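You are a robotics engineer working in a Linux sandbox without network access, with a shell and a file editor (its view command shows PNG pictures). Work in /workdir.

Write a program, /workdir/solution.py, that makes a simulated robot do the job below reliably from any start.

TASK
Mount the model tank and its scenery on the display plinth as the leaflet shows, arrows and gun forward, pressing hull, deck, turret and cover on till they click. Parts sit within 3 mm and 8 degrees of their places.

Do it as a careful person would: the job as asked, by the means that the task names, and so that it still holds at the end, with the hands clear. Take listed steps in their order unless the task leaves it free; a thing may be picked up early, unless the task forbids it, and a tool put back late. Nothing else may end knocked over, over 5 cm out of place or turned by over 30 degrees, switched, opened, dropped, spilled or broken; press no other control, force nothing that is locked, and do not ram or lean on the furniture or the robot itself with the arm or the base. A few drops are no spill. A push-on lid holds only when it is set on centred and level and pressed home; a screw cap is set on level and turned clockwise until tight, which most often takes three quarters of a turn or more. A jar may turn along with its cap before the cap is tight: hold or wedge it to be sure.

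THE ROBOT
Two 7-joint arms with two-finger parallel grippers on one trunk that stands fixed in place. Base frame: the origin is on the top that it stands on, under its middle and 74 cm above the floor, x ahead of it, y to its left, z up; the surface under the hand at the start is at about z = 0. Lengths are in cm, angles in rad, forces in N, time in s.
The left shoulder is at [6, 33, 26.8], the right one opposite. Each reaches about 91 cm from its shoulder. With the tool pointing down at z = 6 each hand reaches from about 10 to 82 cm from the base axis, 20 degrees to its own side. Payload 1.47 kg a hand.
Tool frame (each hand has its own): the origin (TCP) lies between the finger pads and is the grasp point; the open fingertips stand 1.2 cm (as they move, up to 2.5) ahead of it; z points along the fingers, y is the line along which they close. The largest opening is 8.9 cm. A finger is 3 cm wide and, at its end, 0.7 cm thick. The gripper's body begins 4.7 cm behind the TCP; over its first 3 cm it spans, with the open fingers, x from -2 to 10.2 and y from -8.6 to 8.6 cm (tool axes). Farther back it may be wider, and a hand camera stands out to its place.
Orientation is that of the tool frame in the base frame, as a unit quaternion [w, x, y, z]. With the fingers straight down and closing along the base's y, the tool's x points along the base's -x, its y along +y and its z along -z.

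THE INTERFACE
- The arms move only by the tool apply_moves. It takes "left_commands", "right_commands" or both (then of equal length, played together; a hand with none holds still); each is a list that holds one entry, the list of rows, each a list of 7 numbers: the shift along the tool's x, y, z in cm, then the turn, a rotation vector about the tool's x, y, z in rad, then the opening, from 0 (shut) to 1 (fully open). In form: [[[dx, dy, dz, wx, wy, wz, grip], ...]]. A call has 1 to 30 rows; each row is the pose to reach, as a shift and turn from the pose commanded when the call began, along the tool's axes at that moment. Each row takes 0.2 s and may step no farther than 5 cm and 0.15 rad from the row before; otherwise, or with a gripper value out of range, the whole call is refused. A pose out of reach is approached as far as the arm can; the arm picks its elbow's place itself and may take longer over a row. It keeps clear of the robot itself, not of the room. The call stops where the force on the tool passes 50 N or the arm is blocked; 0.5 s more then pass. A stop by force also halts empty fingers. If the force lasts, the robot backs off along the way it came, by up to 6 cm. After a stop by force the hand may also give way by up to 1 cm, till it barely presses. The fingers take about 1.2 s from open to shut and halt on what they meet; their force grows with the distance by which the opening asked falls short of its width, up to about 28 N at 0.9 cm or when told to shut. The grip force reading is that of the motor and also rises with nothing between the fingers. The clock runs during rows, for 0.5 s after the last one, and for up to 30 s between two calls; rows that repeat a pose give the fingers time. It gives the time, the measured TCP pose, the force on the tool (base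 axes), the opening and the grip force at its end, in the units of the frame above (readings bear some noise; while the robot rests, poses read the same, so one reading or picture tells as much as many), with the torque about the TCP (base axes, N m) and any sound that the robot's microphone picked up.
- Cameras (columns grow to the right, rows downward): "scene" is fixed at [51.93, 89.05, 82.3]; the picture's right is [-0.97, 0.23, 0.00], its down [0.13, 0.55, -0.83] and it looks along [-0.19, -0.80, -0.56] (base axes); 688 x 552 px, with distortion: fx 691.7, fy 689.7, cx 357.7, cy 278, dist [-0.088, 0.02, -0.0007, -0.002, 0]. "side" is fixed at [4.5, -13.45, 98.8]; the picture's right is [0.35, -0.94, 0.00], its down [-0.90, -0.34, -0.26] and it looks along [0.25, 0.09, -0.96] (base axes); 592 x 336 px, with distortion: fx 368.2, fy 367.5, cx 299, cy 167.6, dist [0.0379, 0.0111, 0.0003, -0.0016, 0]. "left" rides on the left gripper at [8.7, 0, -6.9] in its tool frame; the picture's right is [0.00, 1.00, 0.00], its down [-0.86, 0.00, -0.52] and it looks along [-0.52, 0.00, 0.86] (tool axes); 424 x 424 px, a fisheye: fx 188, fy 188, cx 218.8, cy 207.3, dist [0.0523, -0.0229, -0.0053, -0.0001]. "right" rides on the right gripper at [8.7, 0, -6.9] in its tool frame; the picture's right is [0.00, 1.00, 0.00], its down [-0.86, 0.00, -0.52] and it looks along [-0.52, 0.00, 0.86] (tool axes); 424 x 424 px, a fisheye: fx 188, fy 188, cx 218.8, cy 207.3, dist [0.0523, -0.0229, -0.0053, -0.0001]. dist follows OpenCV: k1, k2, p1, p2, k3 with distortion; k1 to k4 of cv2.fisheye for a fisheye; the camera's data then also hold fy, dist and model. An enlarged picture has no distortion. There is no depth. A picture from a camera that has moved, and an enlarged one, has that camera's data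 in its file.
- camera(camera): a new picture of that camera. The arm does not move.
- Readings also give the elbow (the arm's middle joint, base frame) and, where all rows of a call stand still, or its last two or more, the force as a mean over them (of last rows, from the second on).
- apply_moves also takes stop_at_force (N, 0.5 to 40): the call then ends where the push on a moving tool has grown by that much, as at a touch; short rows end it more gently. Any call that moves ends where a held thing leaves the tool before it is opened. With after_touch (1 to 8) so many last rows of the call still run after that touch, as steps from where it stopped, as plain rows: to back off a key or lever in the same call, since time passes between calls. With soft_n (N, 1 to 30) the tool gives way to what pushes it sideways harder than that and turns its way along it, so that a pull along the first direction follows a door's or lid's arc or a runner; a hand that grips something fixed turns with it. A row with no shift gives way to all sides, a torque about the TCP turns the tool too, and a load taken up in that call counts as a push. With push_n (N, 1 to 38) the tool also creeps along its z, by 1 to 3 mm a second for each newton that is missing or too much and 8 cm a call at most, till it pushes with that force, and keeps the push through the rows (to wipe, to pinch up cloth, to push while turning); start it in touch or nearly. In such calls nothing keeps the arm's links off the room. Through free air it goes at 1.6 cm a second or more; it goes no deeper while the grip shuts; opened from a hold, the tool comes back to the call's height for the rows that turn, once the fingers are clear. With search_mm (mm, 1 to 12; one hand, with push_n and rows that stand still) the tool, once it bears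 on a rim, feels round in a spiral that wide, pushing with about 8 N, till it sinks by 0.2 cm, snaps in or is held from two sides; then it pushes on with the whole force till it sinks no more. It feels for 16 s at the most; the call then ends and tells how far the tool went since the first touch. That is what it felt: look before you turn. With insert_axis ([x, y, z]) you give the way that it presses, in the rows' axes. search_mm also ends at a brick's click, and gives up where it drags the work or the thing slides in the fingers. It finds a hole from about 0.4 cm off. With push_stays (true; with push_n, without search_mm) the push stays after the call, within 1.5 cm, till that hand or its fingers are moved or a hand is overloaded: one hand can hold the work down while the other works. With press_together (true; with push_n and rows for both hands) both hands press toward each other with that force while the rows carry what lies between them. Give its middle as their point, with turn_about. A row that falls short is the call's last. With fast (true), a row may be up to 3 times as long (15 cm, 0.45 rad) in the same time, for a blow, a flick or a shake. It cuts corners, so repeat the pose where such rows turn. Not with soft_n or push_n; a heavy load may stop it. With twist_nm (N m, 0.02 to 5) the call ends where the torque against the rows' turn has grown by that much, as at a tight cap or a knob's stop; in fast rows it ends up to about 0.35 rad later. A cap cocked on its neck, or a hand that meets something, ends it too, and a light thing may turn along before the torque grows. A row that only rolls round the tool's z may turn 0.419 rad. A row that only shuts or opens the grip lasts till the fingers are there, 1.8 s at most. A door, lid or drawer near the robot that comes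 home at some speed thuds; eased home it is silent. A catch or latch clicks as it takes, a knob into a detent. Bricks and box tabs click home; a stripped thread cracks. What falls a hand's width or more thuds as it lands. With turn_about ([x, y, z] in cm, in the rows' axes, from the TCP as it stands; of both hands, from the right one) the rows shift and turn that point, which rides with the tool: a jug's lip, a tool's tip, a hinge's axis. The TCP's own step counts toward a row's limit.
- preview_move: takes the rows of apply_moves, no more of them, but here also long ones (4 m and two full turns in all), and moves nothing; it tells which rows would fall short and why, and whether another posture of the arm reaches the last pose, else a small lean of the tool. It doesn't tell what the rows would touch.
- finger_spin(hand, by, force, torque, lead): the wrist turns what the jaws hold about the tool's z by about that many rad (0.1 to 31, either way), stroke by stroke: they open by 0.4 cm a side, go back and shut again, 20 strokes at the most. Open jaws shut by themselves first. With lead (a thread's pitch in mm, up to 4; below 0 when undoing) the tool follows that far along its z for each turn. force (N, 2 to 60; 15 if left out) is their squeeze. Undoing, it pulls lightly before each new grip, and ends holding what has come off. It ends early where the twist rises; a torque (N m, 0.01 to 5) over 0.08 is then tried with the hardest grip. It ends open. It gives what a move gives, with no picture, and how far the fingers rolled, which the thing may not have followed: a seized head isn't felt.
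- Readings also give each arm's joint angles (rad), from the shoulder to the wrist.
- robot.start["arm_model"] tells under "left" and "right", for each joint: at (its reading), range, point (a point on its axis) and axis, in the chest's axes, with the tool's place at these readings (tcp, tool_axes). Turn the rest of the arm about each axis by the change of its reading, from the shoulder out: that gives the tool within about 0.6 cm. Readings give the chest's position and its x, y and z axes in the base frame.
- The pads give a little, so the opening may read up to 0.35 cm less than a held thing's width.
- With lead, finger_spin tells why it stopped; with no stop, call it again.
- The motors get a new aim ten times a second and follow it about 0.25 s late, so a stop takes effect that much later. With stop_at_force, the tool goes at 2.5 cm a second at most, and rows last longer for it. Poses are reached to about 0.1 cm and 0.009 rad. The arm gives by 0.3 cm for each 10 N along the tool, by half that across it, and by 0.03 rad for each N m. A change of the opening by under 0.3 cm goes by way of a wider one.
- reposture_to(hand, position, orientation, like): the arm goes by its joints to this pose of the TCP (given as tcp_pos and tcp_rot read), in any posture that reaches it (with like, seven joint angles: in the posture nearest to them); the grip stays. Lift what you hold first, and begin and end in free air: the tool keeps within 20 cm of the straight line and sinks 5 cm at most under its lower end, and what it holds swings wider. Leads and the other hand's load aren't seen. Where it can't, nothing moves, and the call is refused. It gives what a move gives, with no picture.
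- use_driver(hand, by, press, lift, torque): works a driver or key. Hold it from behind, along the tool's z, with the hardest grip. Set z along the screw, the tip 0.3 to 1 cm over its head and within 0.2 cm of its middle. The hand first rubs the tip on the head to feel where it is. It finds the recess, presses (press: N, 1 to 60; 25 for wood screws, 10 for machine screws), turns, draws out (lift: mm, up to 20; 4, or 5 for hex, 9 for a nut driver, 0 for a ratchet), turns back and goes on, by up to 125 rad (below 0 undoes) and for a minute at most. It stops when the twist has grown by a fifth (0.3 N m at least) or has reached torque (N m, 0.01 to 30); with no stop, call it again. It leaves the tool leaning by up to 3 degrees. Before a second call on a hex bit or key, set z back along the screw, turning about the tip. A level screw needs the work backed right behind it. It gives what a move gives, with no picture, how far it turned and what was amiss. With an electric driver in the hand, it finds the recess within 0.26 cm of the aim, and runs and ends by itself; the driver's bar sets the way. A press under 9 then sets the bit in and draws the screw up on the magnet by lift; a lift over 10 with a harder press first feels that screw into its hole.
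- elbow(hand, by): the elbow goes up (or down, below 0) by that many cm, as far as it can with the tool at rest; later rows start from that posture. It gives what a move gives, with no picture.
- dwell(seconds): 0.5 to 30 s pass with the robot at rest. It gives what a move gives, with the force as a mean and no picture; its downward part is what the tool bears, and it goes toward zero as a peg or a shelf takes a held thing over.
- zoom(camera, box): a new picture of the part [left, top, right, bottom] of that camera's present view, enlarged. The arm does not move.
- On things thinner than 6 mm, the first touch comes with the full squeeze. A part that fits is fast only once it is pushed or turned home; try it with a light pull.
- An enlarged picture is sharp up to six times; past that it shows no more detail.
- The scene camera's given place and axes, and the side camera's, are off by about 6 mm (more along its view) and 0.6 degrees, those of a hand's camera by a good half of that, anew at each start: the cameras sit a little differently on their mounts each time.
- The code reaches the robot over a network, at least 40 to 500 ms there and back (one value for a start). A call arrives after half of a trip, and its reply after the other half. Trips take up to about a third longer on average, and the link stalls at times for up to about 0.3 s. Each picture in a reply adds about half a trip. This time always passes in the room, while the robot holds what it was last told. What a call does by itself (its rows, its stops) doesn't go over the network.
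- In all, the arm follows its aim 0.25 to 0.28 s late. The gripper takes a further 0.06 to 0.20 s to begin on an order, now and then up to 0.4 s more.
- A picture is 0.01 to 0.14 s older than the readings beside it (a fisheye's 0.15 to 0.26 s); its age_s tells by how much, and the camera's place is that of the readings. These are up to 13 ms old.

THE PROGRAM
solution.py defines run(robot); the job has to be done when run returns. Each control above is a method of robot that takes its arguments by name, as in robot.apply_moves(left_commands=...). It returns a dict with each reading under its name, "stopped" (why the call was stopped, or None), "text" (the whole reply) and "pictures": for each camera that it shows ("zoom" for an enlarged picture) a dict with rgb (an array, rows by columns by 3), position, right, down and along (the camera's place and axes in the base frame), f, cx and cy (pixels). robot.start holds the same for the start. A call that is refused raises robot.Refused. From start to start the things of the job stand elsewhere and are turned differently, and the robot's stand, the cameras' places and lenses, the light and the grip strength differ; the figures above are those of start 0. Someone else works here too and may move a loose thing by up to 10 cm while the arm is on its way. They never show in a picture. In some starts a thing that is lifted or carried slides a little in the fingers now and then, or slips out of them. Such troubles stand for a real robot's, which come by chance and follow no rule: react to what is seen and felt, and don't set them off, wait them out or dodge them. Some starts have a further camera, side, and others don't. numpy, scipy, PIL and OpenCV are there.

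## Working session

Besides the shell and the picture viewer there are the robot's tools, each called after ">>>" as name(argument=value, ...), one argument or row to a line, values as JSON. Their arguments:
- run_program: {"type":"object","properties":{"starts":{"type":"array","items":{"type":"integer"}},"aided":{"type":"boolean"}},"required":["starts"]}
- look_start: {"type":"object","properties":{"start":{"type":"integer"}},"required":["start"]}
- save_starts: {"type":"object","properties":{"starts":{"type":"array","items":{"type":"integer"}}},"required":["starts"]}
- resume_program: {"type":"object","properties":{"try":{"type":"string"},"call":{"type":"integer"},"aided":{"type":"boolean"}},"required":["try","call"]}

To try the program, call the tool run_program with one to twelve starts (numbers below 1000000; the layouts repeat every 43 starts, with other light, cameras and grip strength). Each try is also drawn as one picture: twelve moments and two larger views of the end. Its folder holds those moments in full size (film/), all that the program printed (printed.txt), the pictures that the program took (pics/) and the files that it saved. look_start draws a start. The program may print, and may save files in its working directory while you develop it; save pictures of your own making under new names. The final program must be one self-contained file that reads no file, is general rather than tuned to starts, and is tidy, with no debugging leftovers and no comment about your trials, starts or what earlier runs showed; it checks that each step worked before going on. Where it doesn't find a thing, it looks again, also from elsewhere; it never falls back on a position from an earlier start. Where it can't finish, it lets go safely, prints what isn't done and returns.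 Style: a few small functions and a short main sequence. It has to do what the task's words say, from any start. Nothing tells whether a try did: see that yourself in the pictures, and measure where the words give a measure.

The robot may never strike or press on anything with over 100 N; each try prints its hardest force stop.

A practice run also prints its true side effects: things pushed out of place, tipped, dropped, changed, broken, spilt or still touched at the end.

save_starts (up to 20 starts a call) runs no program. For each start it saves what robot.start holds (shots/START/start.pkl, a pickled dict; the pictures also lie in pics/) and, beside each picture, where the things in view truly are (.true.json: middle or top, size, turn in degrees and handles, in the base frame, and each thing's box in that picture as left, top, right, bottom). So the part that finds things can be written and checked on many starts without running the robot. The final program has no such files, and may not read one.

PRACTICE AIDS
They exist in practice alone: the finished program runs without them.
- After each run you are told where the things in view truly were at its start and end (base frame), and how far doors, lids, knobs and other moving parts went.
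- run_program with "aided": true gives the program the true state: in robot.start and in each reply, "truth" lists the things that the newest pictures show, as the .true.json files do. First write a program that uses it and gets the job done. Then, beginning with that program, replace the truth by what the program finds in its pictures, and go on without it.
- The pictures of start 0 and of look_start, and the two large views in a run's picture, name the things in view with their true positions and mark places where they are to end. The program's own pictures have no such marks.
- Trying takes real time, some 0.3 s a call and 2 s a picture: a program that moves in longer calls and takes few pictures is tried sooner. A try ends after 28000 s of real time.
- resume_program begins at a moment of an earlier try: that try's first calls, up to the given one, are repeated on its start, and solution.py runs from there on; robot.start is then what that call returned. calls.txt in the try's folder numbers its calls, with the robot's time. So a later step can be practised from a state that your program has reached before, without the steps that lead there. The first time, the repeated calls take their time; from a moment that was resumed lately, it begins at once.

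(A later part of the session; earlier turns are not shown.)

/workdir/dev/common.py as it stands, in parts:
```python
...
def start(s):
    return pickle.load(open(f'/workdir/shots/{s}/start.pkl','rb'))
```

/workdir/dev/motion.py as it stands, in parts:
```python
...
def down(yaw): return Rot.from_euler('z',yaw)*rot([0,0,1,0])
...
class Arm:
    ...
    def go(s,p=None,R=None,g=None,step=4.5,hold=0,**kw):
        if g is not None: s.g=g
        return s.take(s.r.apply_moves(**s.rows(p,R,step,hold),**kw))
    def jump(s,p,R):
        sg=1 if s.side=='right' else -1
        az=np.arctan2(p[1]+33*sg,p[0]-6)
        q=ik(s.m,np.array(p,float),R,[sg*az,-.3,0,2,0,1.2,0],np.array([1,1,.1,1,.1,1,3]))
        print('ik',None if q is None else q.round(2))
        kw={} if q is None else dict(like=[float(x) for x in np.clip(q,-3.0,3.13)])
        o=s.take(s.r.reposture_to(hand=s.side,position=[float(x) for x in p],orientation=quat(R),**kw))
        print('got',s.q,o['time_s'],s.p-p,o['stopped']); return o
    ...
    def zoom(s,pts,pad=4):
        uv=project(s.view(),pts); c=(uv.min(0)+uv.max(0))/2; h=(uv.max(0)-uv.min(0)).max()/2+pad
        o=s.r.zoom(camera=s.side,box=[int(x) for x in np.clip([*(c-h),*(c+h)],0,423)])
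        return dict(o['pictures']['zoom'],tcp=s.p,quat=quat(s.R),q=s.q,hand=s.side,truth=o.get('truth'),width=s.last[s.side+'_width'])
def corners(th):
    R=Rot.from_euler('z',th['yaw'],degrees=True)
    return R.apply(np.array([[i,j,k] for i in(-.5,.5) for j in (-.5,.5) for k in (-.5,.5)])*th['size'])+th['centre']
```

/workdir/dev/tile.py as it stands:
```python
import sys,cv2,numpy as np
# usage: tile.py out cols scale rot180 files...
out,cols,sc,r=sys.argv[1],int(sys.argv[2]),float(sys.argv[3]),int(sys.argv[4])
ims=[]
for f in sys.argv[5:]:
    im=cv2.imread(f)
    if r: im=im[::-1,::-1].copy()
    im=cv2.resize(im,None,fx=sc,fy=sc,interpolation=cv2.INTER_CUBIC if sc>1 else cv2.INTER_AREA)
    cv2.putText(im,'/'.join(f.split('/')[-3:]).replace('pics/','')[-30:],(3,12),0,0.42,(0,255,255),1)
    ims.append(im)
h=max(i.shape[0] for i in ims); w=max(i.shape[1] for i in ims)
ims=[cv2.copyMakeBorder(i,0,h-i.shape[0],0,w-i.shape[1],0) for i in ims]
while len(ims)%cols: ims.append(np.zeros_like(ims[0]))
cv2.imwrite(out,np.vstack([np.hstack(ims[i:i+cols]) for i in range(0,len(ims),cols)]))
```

View /workdir/dev/t.png

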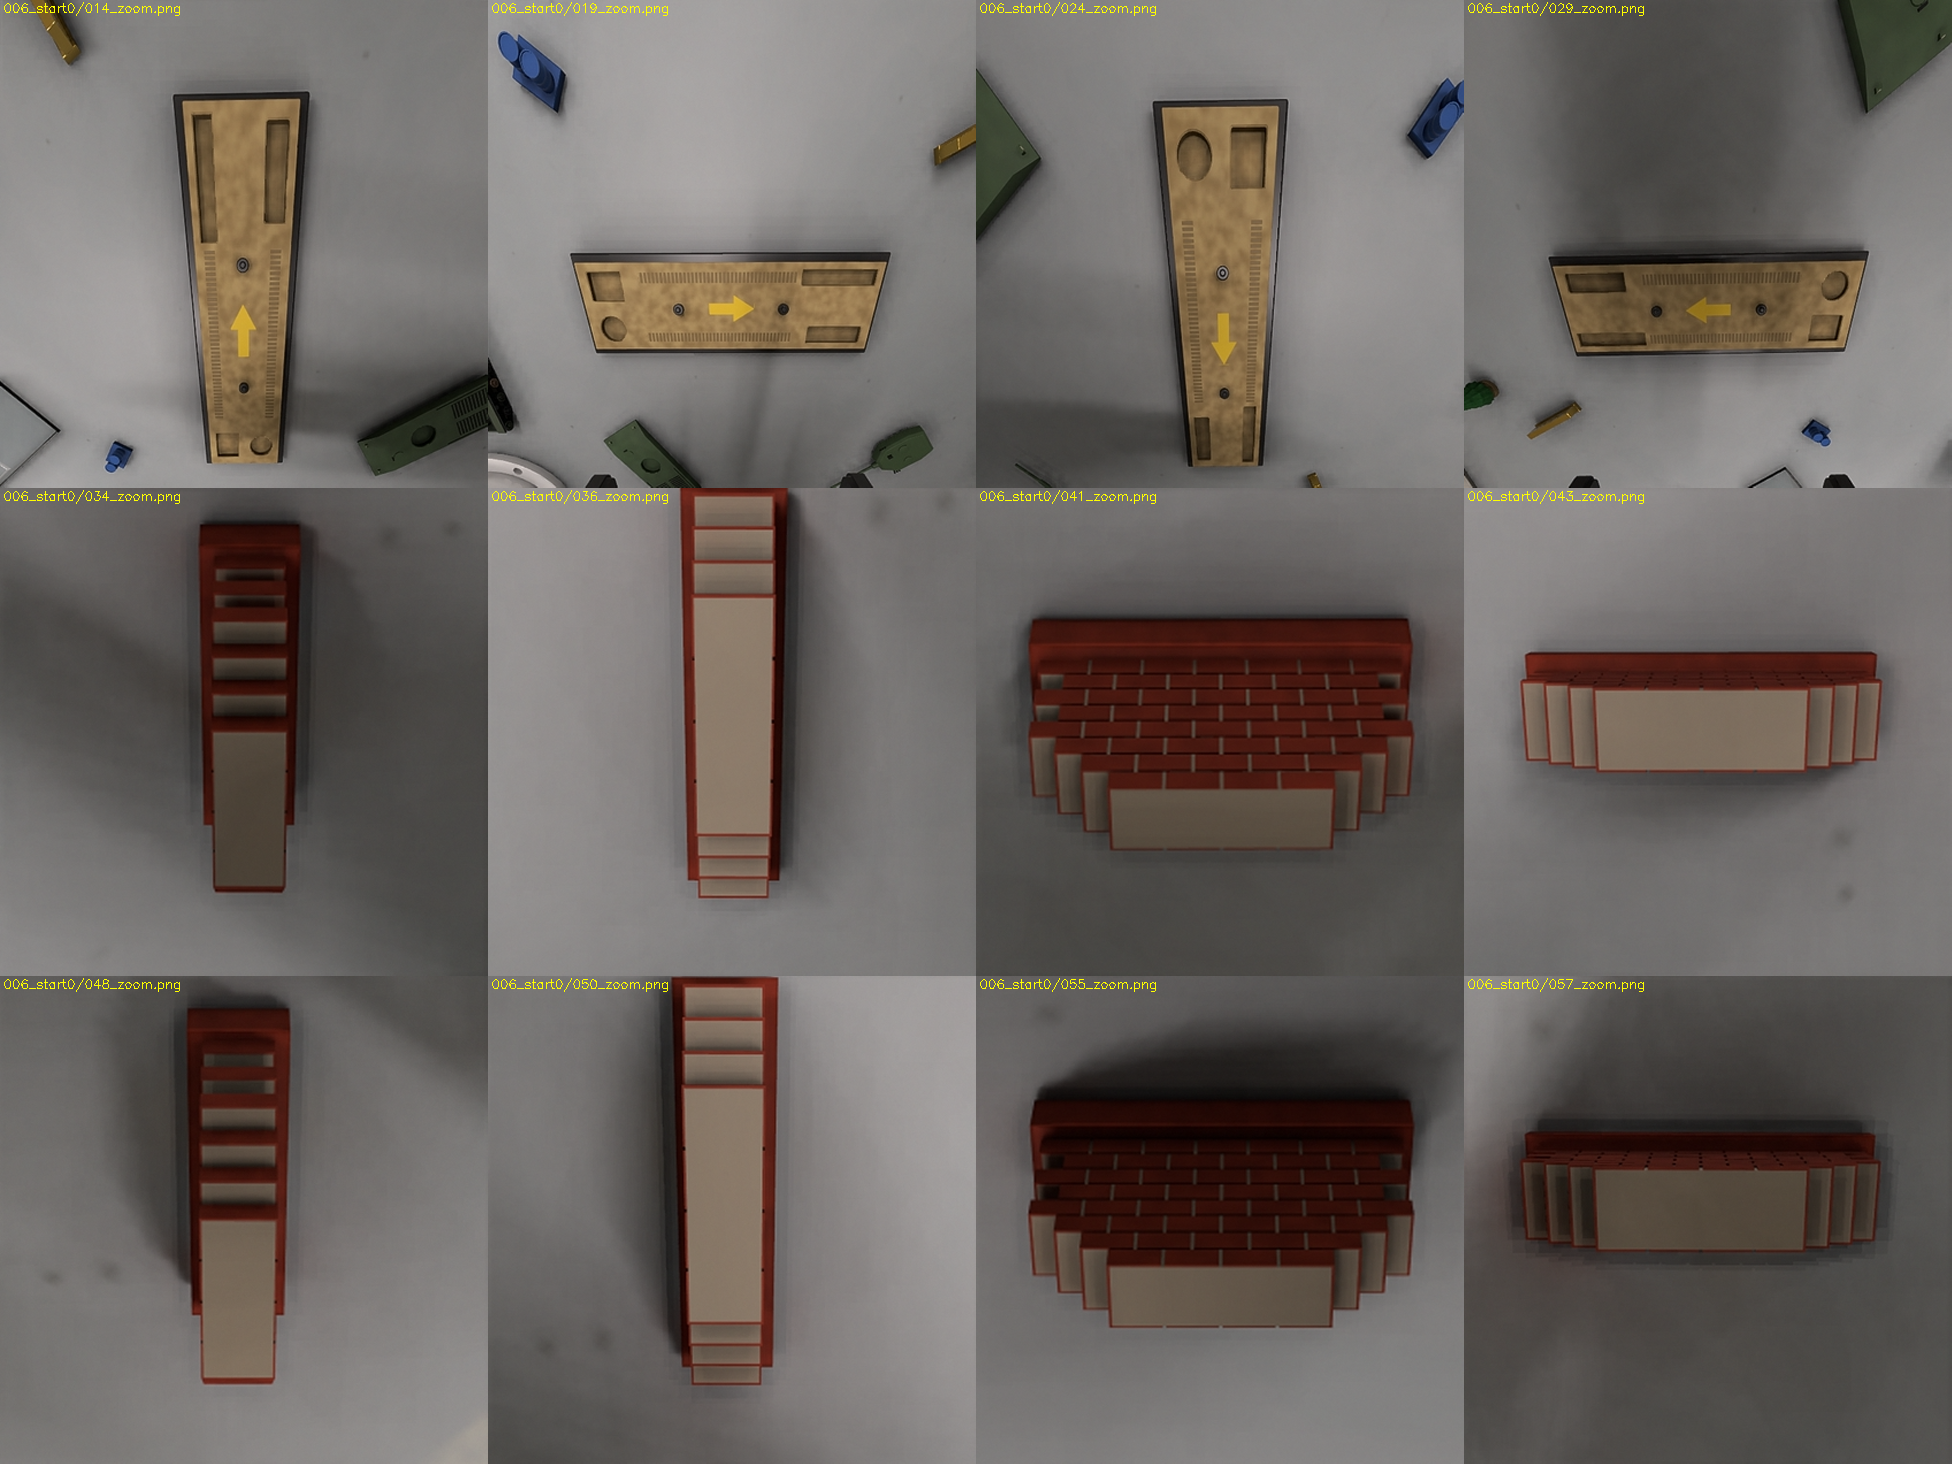

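View /workdir/dev/t2.png

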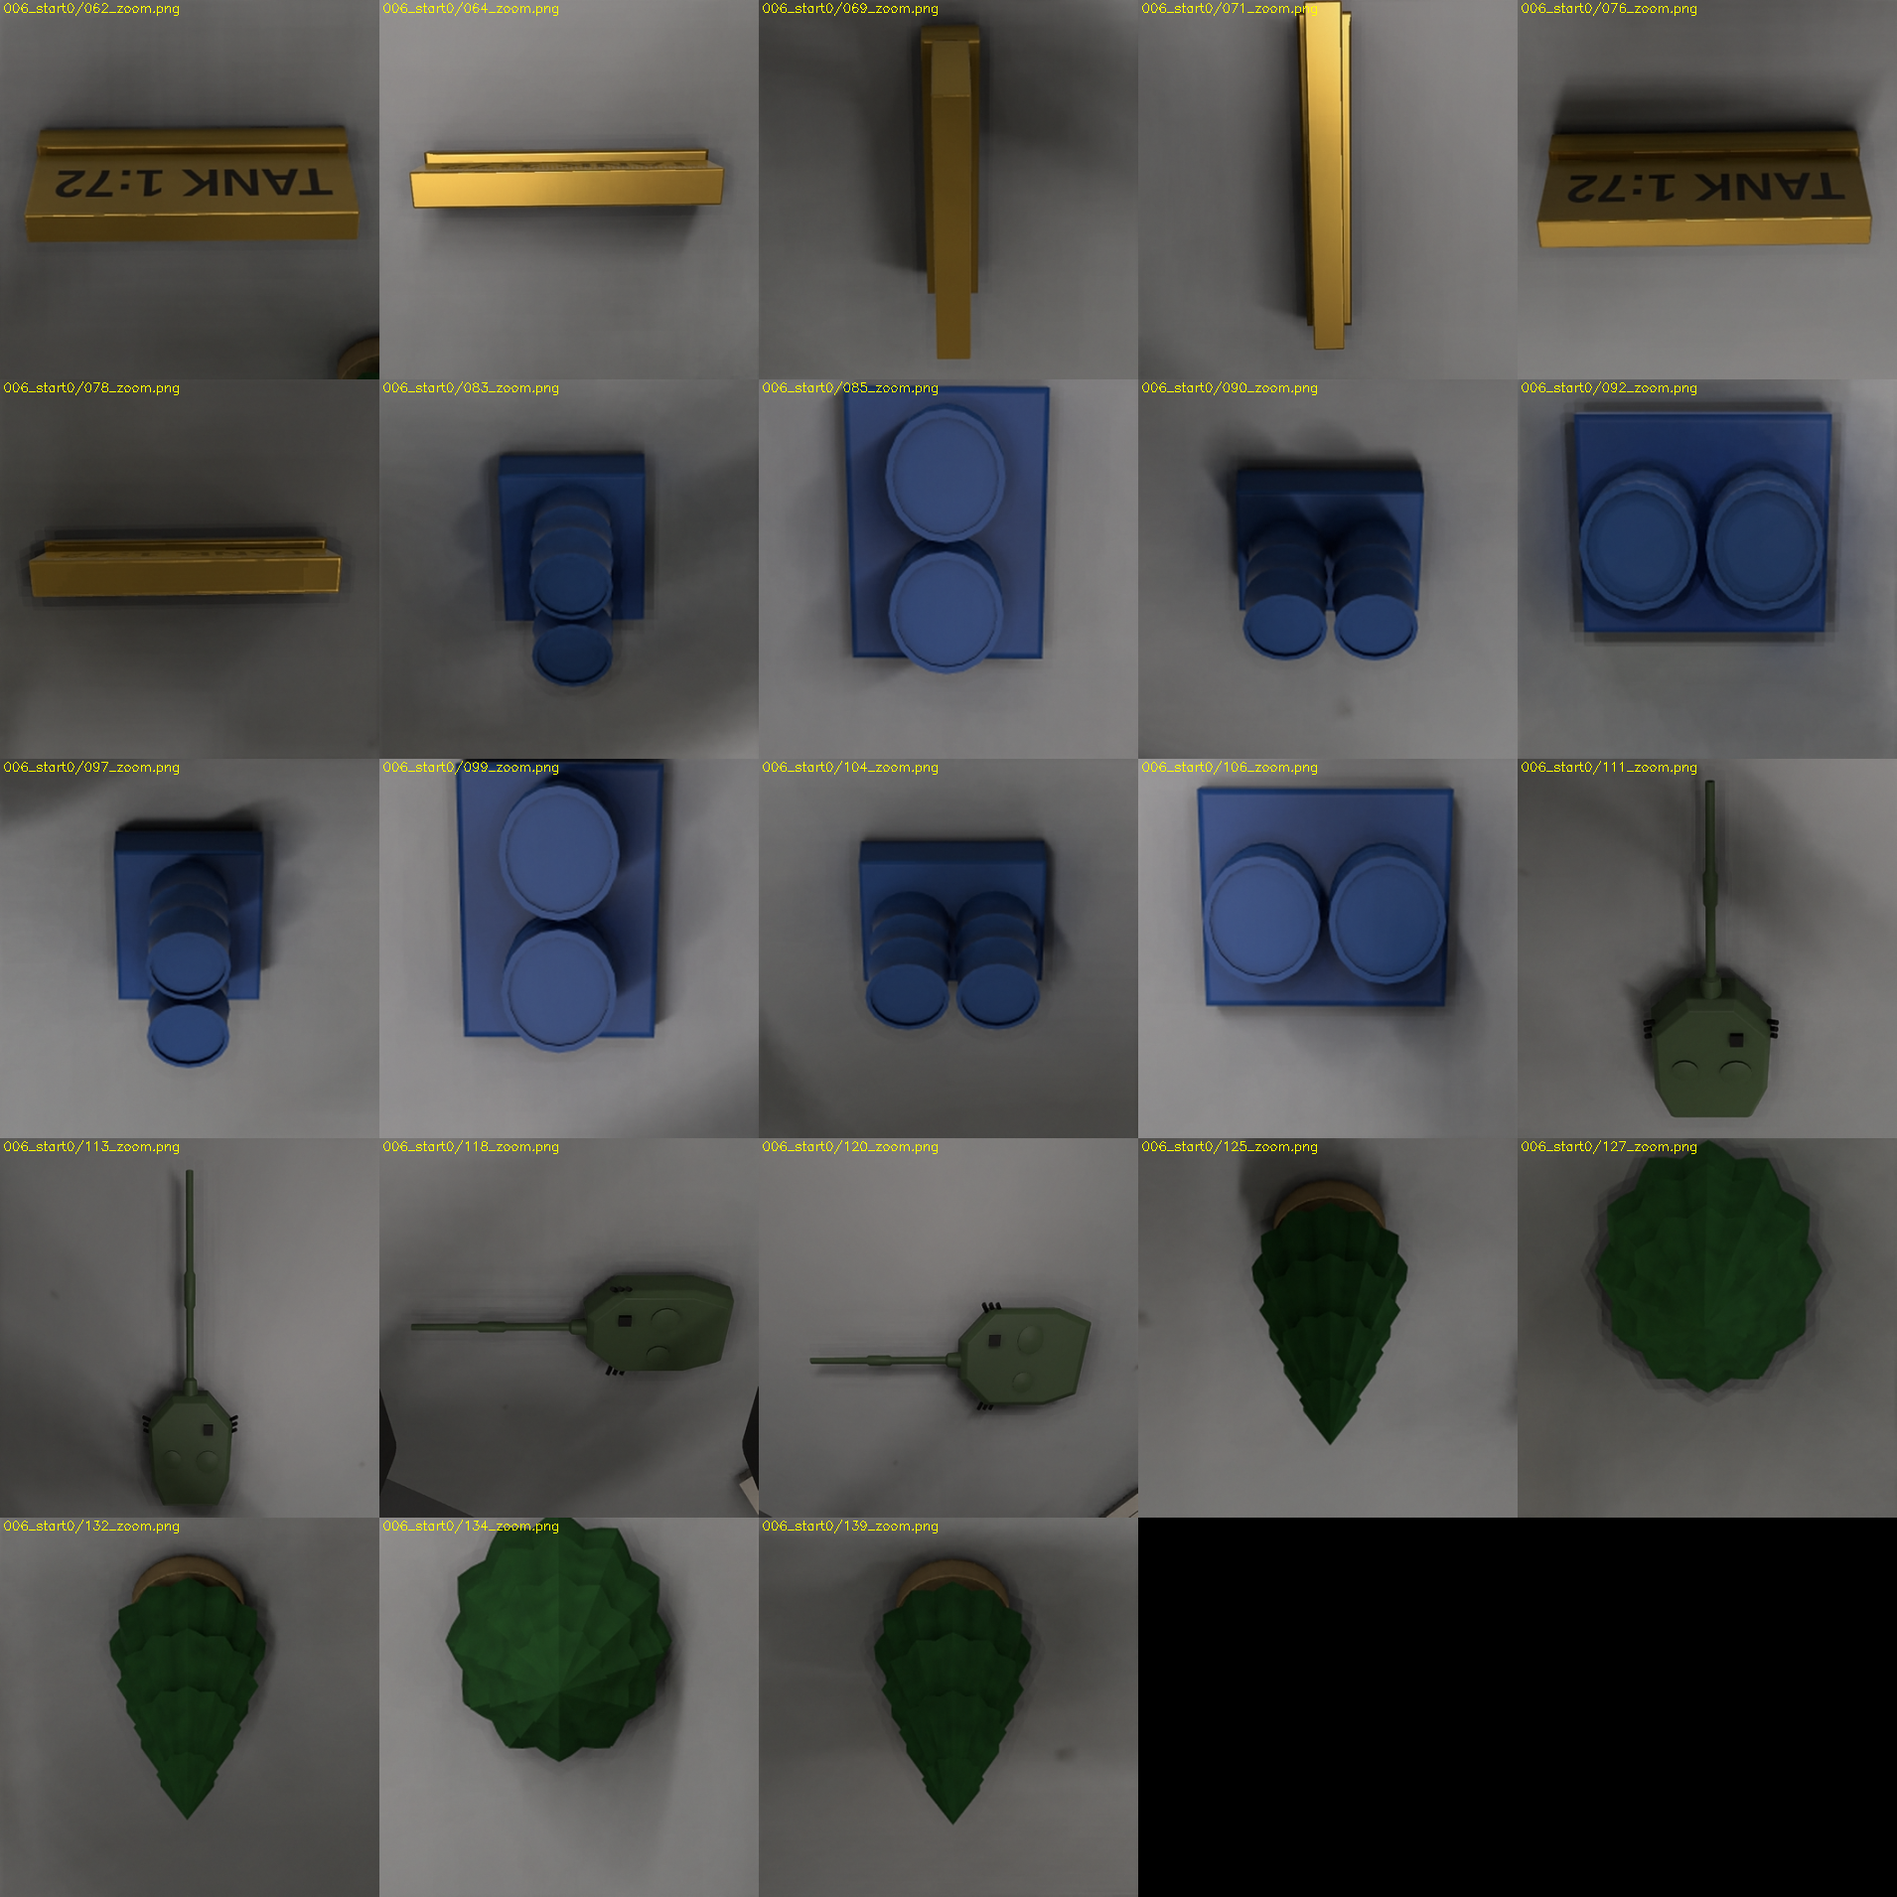

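```bash
cd /workdir; (cat dev/motion.py; cat <<'EOF'
def run(robot):
    L=Arm(robot,'left'); R=Arm(robot,'right')
    T={t['name']:t for t in robot.start['truth']}
    L.jump([20,60,35],down(1+np.pi))
    pics=[]
    t0=time.time()
    def part(th,x,l):
        a=np.radians(th['yaw']); return dict(th,centre=np.array(th['centre'])+x*np.array([np.cos(a),np.sin(a),0]),size=[l,*th['size'][1:]])
    P=T['display plinth']
    for n,th in [('pf',part(P,-7,6.4)),('pm',part(P,0,8)),('pr',part(P,7,6.4)),('hull',T['tracked lower hull']),('deck',T['model deck']),('turret',part(T['model turret'],2.5,6)),('cover',T['clear display cover'])]:
        for k in range(4):
            yaw=np.radians(th['yaw'])+k*np.pi/2
            u=np.array([np.cos(yaw),np.sin(yaw),0])
            c=np.array([*th['centre'][:2],0])
            for off,z in ((-5,9),(6,9)) if n!='cover' else ((0,14),(6,18)):
                p=c+off*u+[0,0,z]
                if p[0]>50: continue
                try:
                    if off!=6: R.go([*R.p[:2],16]); R.jump([*p[:2],16],down(yaw))
                    R.go(p,down(yaw),hold=1)
                    pics.append(dict(R.zoom(corners(th),8),name=n,th=th))
                except robot.Refused as e: print('refused',e)
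    pickle.dump(pics,open('close8.pkl','wb'))
    print(time.time()-t0)
EOF
) > solution.py
```

```text
(no output)
```

>>> run_program(
  starts=[8],
  aided=true,
)

```text
start 8: the program ran to its end; ended at 207 s after 169 calls; force stops 0; side effects: none; picture: runs/007_start8/film.png
truly, at the start (base frame, cm): display plinth middle [27.2, -6.6, 1.2], turned -97.0 degrees; miniature brick wall middle [45.6, 15.1, 1.2], turned -115.0 degrees; name plate middle [43.7, 5.4, 1.0], turned 83.0 degrees; miniature fir tree middle [34.2, 16.3, 2.1], turned -7.0 degrees; miniature oil drums middle [50.4, 4.9, 0.9], turned 111.0 degrees; tracked lower hull middle [34.4, -22.9, 0.9], turned -15.0 degrees; model deck middle [38.7, -9.1, 0.5], turned 61.0 degrees; model turret middle [39.6, -34.0, 0.7], turned 30.0 degrees; clear display cover middle [30.0, 9.1, 2.9], turned 4.0 degrees; toy tank carton middle [67.0, 29.1, 15.0], turned -92.0 degrees; toy tank carton middle [67.0, 29.5, 5.0], turned -89.0 degrees; display case leaflet middle [64.2, -9.9, 13.3], turned -91.0 degrees; commander figure middle [45.0, 46.0, 1.7], turned -90.0 degrees; turret roof middle [36.5, 45.1, 0.8], turned -84.0 degrees; toy turret middle [27.0, 45.1, 1.0], turned -95.0 degrees
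truly, at the end (base frame, cm): display plinth middle [27.2, -6.6, 1.2], turned -97.0 degrees; miniature brick wall middle [45.6, 15.1, 1.2], turned -115.0 degrees; name plate middle [43.7, 5.4, 1.0], turned 83.0 degrees; miniature fir tree middle [34.2, 16.3, 2.1], turned -7.0 degrees; miniature oil drums middle [50.4, 4.9, 0.9], turned 111.0 degrees; tracked lower hull middle [34.4, -22.9, 0.9], turned -15.0 degrees; model deck middle [38.7, -9.1, 0.5], turned 61.0 degrees; model turret middle [39.6, -34.0, 0.7], turned 30.0 degrees; clear display cover middle [30.0, 9.1, 2.9], turned 4.0 degrees; toy tank chassis middle [28.5, 62.5, 3.0], turned -90.0 degrees; display case leaflet middle [64.2, -9.9, 13.3], turned -91.0 degrees; toy turret middle [27.0, 45.1, 1.0], turned -95.0 degrees; turret roof middle [36.5, 45.1, 0.8], turned -84.0 degrees; wheel rest middle [27.0, 84.0, 0.9], turned -90.0 degrees; commander figure middle [45.0, 46.0, 1.7], turned -90.0 degrees
 -0.02      ] None
ik [ 0.44 -0.68  0.01  2.83  0.01  0.99 -2.44]
got [ 0.464 -0.679 -0.017  2.827 -0.009  0.993 -2.421] 96.9 [0.01962913 0.00590477 0.        ] None
ik [ 0.2  -0.61 -0.01  2.79 -0.01  0.97  2.03]
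got [ 0.182 -0.618  0.01   2.794  0.009  0.962  2.014] 106.5 [-0.03590477 -0.00037087 -0.03      ] None
ik [ 0.26 -0.34 -0.    2.59 -0.    0.89  0.52]
got [ 2.720e-01 -3.350e-01 -1.700e-02  2.585e+00 -2.000e-03  8.940e-01
  5.220e-01] 113.2 [ 0.02037087 -0.04590477  0.        ] None
ik [ 0.46 -0.38  0.01  2.62  0.    0.9  -0.84]
got [ 4.610e-01 -3.800e-01  7.000e-03  2.623e+00  2.000e-03  8.990e-01
 -8.450e-01] 119.5 [-0.01409523  0.02037087  0.01      ] None
ik [ 0.57 -0.28  0.01  2.53  0.    0.88  2.65]
got [ 0.525 -0.279  0.047  2.538  0.014  0.88   2.644] 128.1 [0.0340481  0.03309854 0.01      ] None
ik [ 0.52 -0.05  0.01  2.3   0.    0.89  1.03]
got [ 0.469 -0.047  0.056  2.302  0.     0.89   1.028] 134.7 [ 0.03690146 -0.0459519   0.        ] None
ik [ 0.69  0.02 -0.01  2.22  0.    0.9  -0.39]
got [ 5.92e-01  2.30e-02  8.70e-02  2.22e+00 -2.00e-03  9.01e-01 -3.89e-01] 141.0 [ 0.0159519  -0.00309854 -0.01      ] None
ik [ 0.76 -0.19 -0.01  2.45 -0.    0.88 -1.89]
got [ 0.782 -0.185 -0.03   2.447 -0.012  0.88  -1.878] 147.3 [0.02309854 0.0159519  0.        ] None
ik [-0.07 -0.45 -0.01  2.68 -0.    0.91  2.55]
got [-0.117 -0.449  0.045  2.676  0.024  0.913  2.527] 157.0 [0.02506351 0.         0.05      ] None
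ik [-0.11 -0.19  0.    2.45  0.    0.88  0.94]
got [-0.044 -0.192 -0.065  2.456 -0.01   0.878  0.946] 163.7 [-0.02506351 -0.03987298 -0.03      ] None
ik [ 0.07 -0.13 -0.    2.4  -0.    0.88 -0.45]
got [ 0.108 -0.136 -0.04   2.396 -0.003  0.88  -0.456] 170.2 [0.02480947 0.02       0.05      ] None
ik [ 0.13 -0.37  0.    2.61  0.    0.9  -1.96]
got [ 1.200e-01 -3.680e-01  2.100e-02  2.615e+00  2.000e-03  8.940e-01
 -1.958e+00] 176.3 [-0.03506351  0.02987298 -0.02      ] None
ik [ 1.09  0.13 -0.04  2.09  0.01  0.92 -2.16]
got [ 1.030e+00  1.260e-01  2.100e-02  2.094e+00 -2.000e-03  9.220e-01
 -2.159e+00] 182.8 [ 0.09 -0.02  0.04] None
ik [ 1.01  0.13  0.05  2.09 -0.01  0.92  2.56]
got [ 1.105  0.127 -0.052  2.093  0.007  0.923  2.548] 192.8 [0.06 0.02 0.03] None
ik [ 1.03  0.13  0.02  2.09 -0.    0.92  0.99]
got [ 0.901  0.129  0.159  2.091 -0.028  0.923  1.002] 198.7 [-0.02  0.06 -0.02] None
ik [ 1.07  0.13 -0.01  2.09  0.    0.92 -0.59]
got [ 1.045  0.127  0.005  2.093  0.     0.923 -0.592] 204.5 [ 0.04 -0.02  0.01] None
124.04223775863647
```

```bash
cd /workdir; F=($(ls runs/007_start8/pics/*zoom.png)); echo ${#F[@]}; python3 dev/tile.py dev/t.png 4 1.15 0 ${F[0]} ${F[1]} ${F[2]} ${F[4]} ${F[8]} ${F[10]} ${F[11]} ${F[14]} ${F[16]} ${F[18]} ${F[19]} ${F[20]};  python3 dev/tile.py dev/t2.png 4 1.1 0 ${F[24]} ${F[25]} ${F[26]} ${F[28]} ${F[32]} ${F[34]} ${F[35]} ${F[36]} ${F[40]} ${F[42]} ${F[43]} ${F[44]} ${F[48]} ${F[49]} ${F[50]} ${F[55]}
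```

```text
56
```

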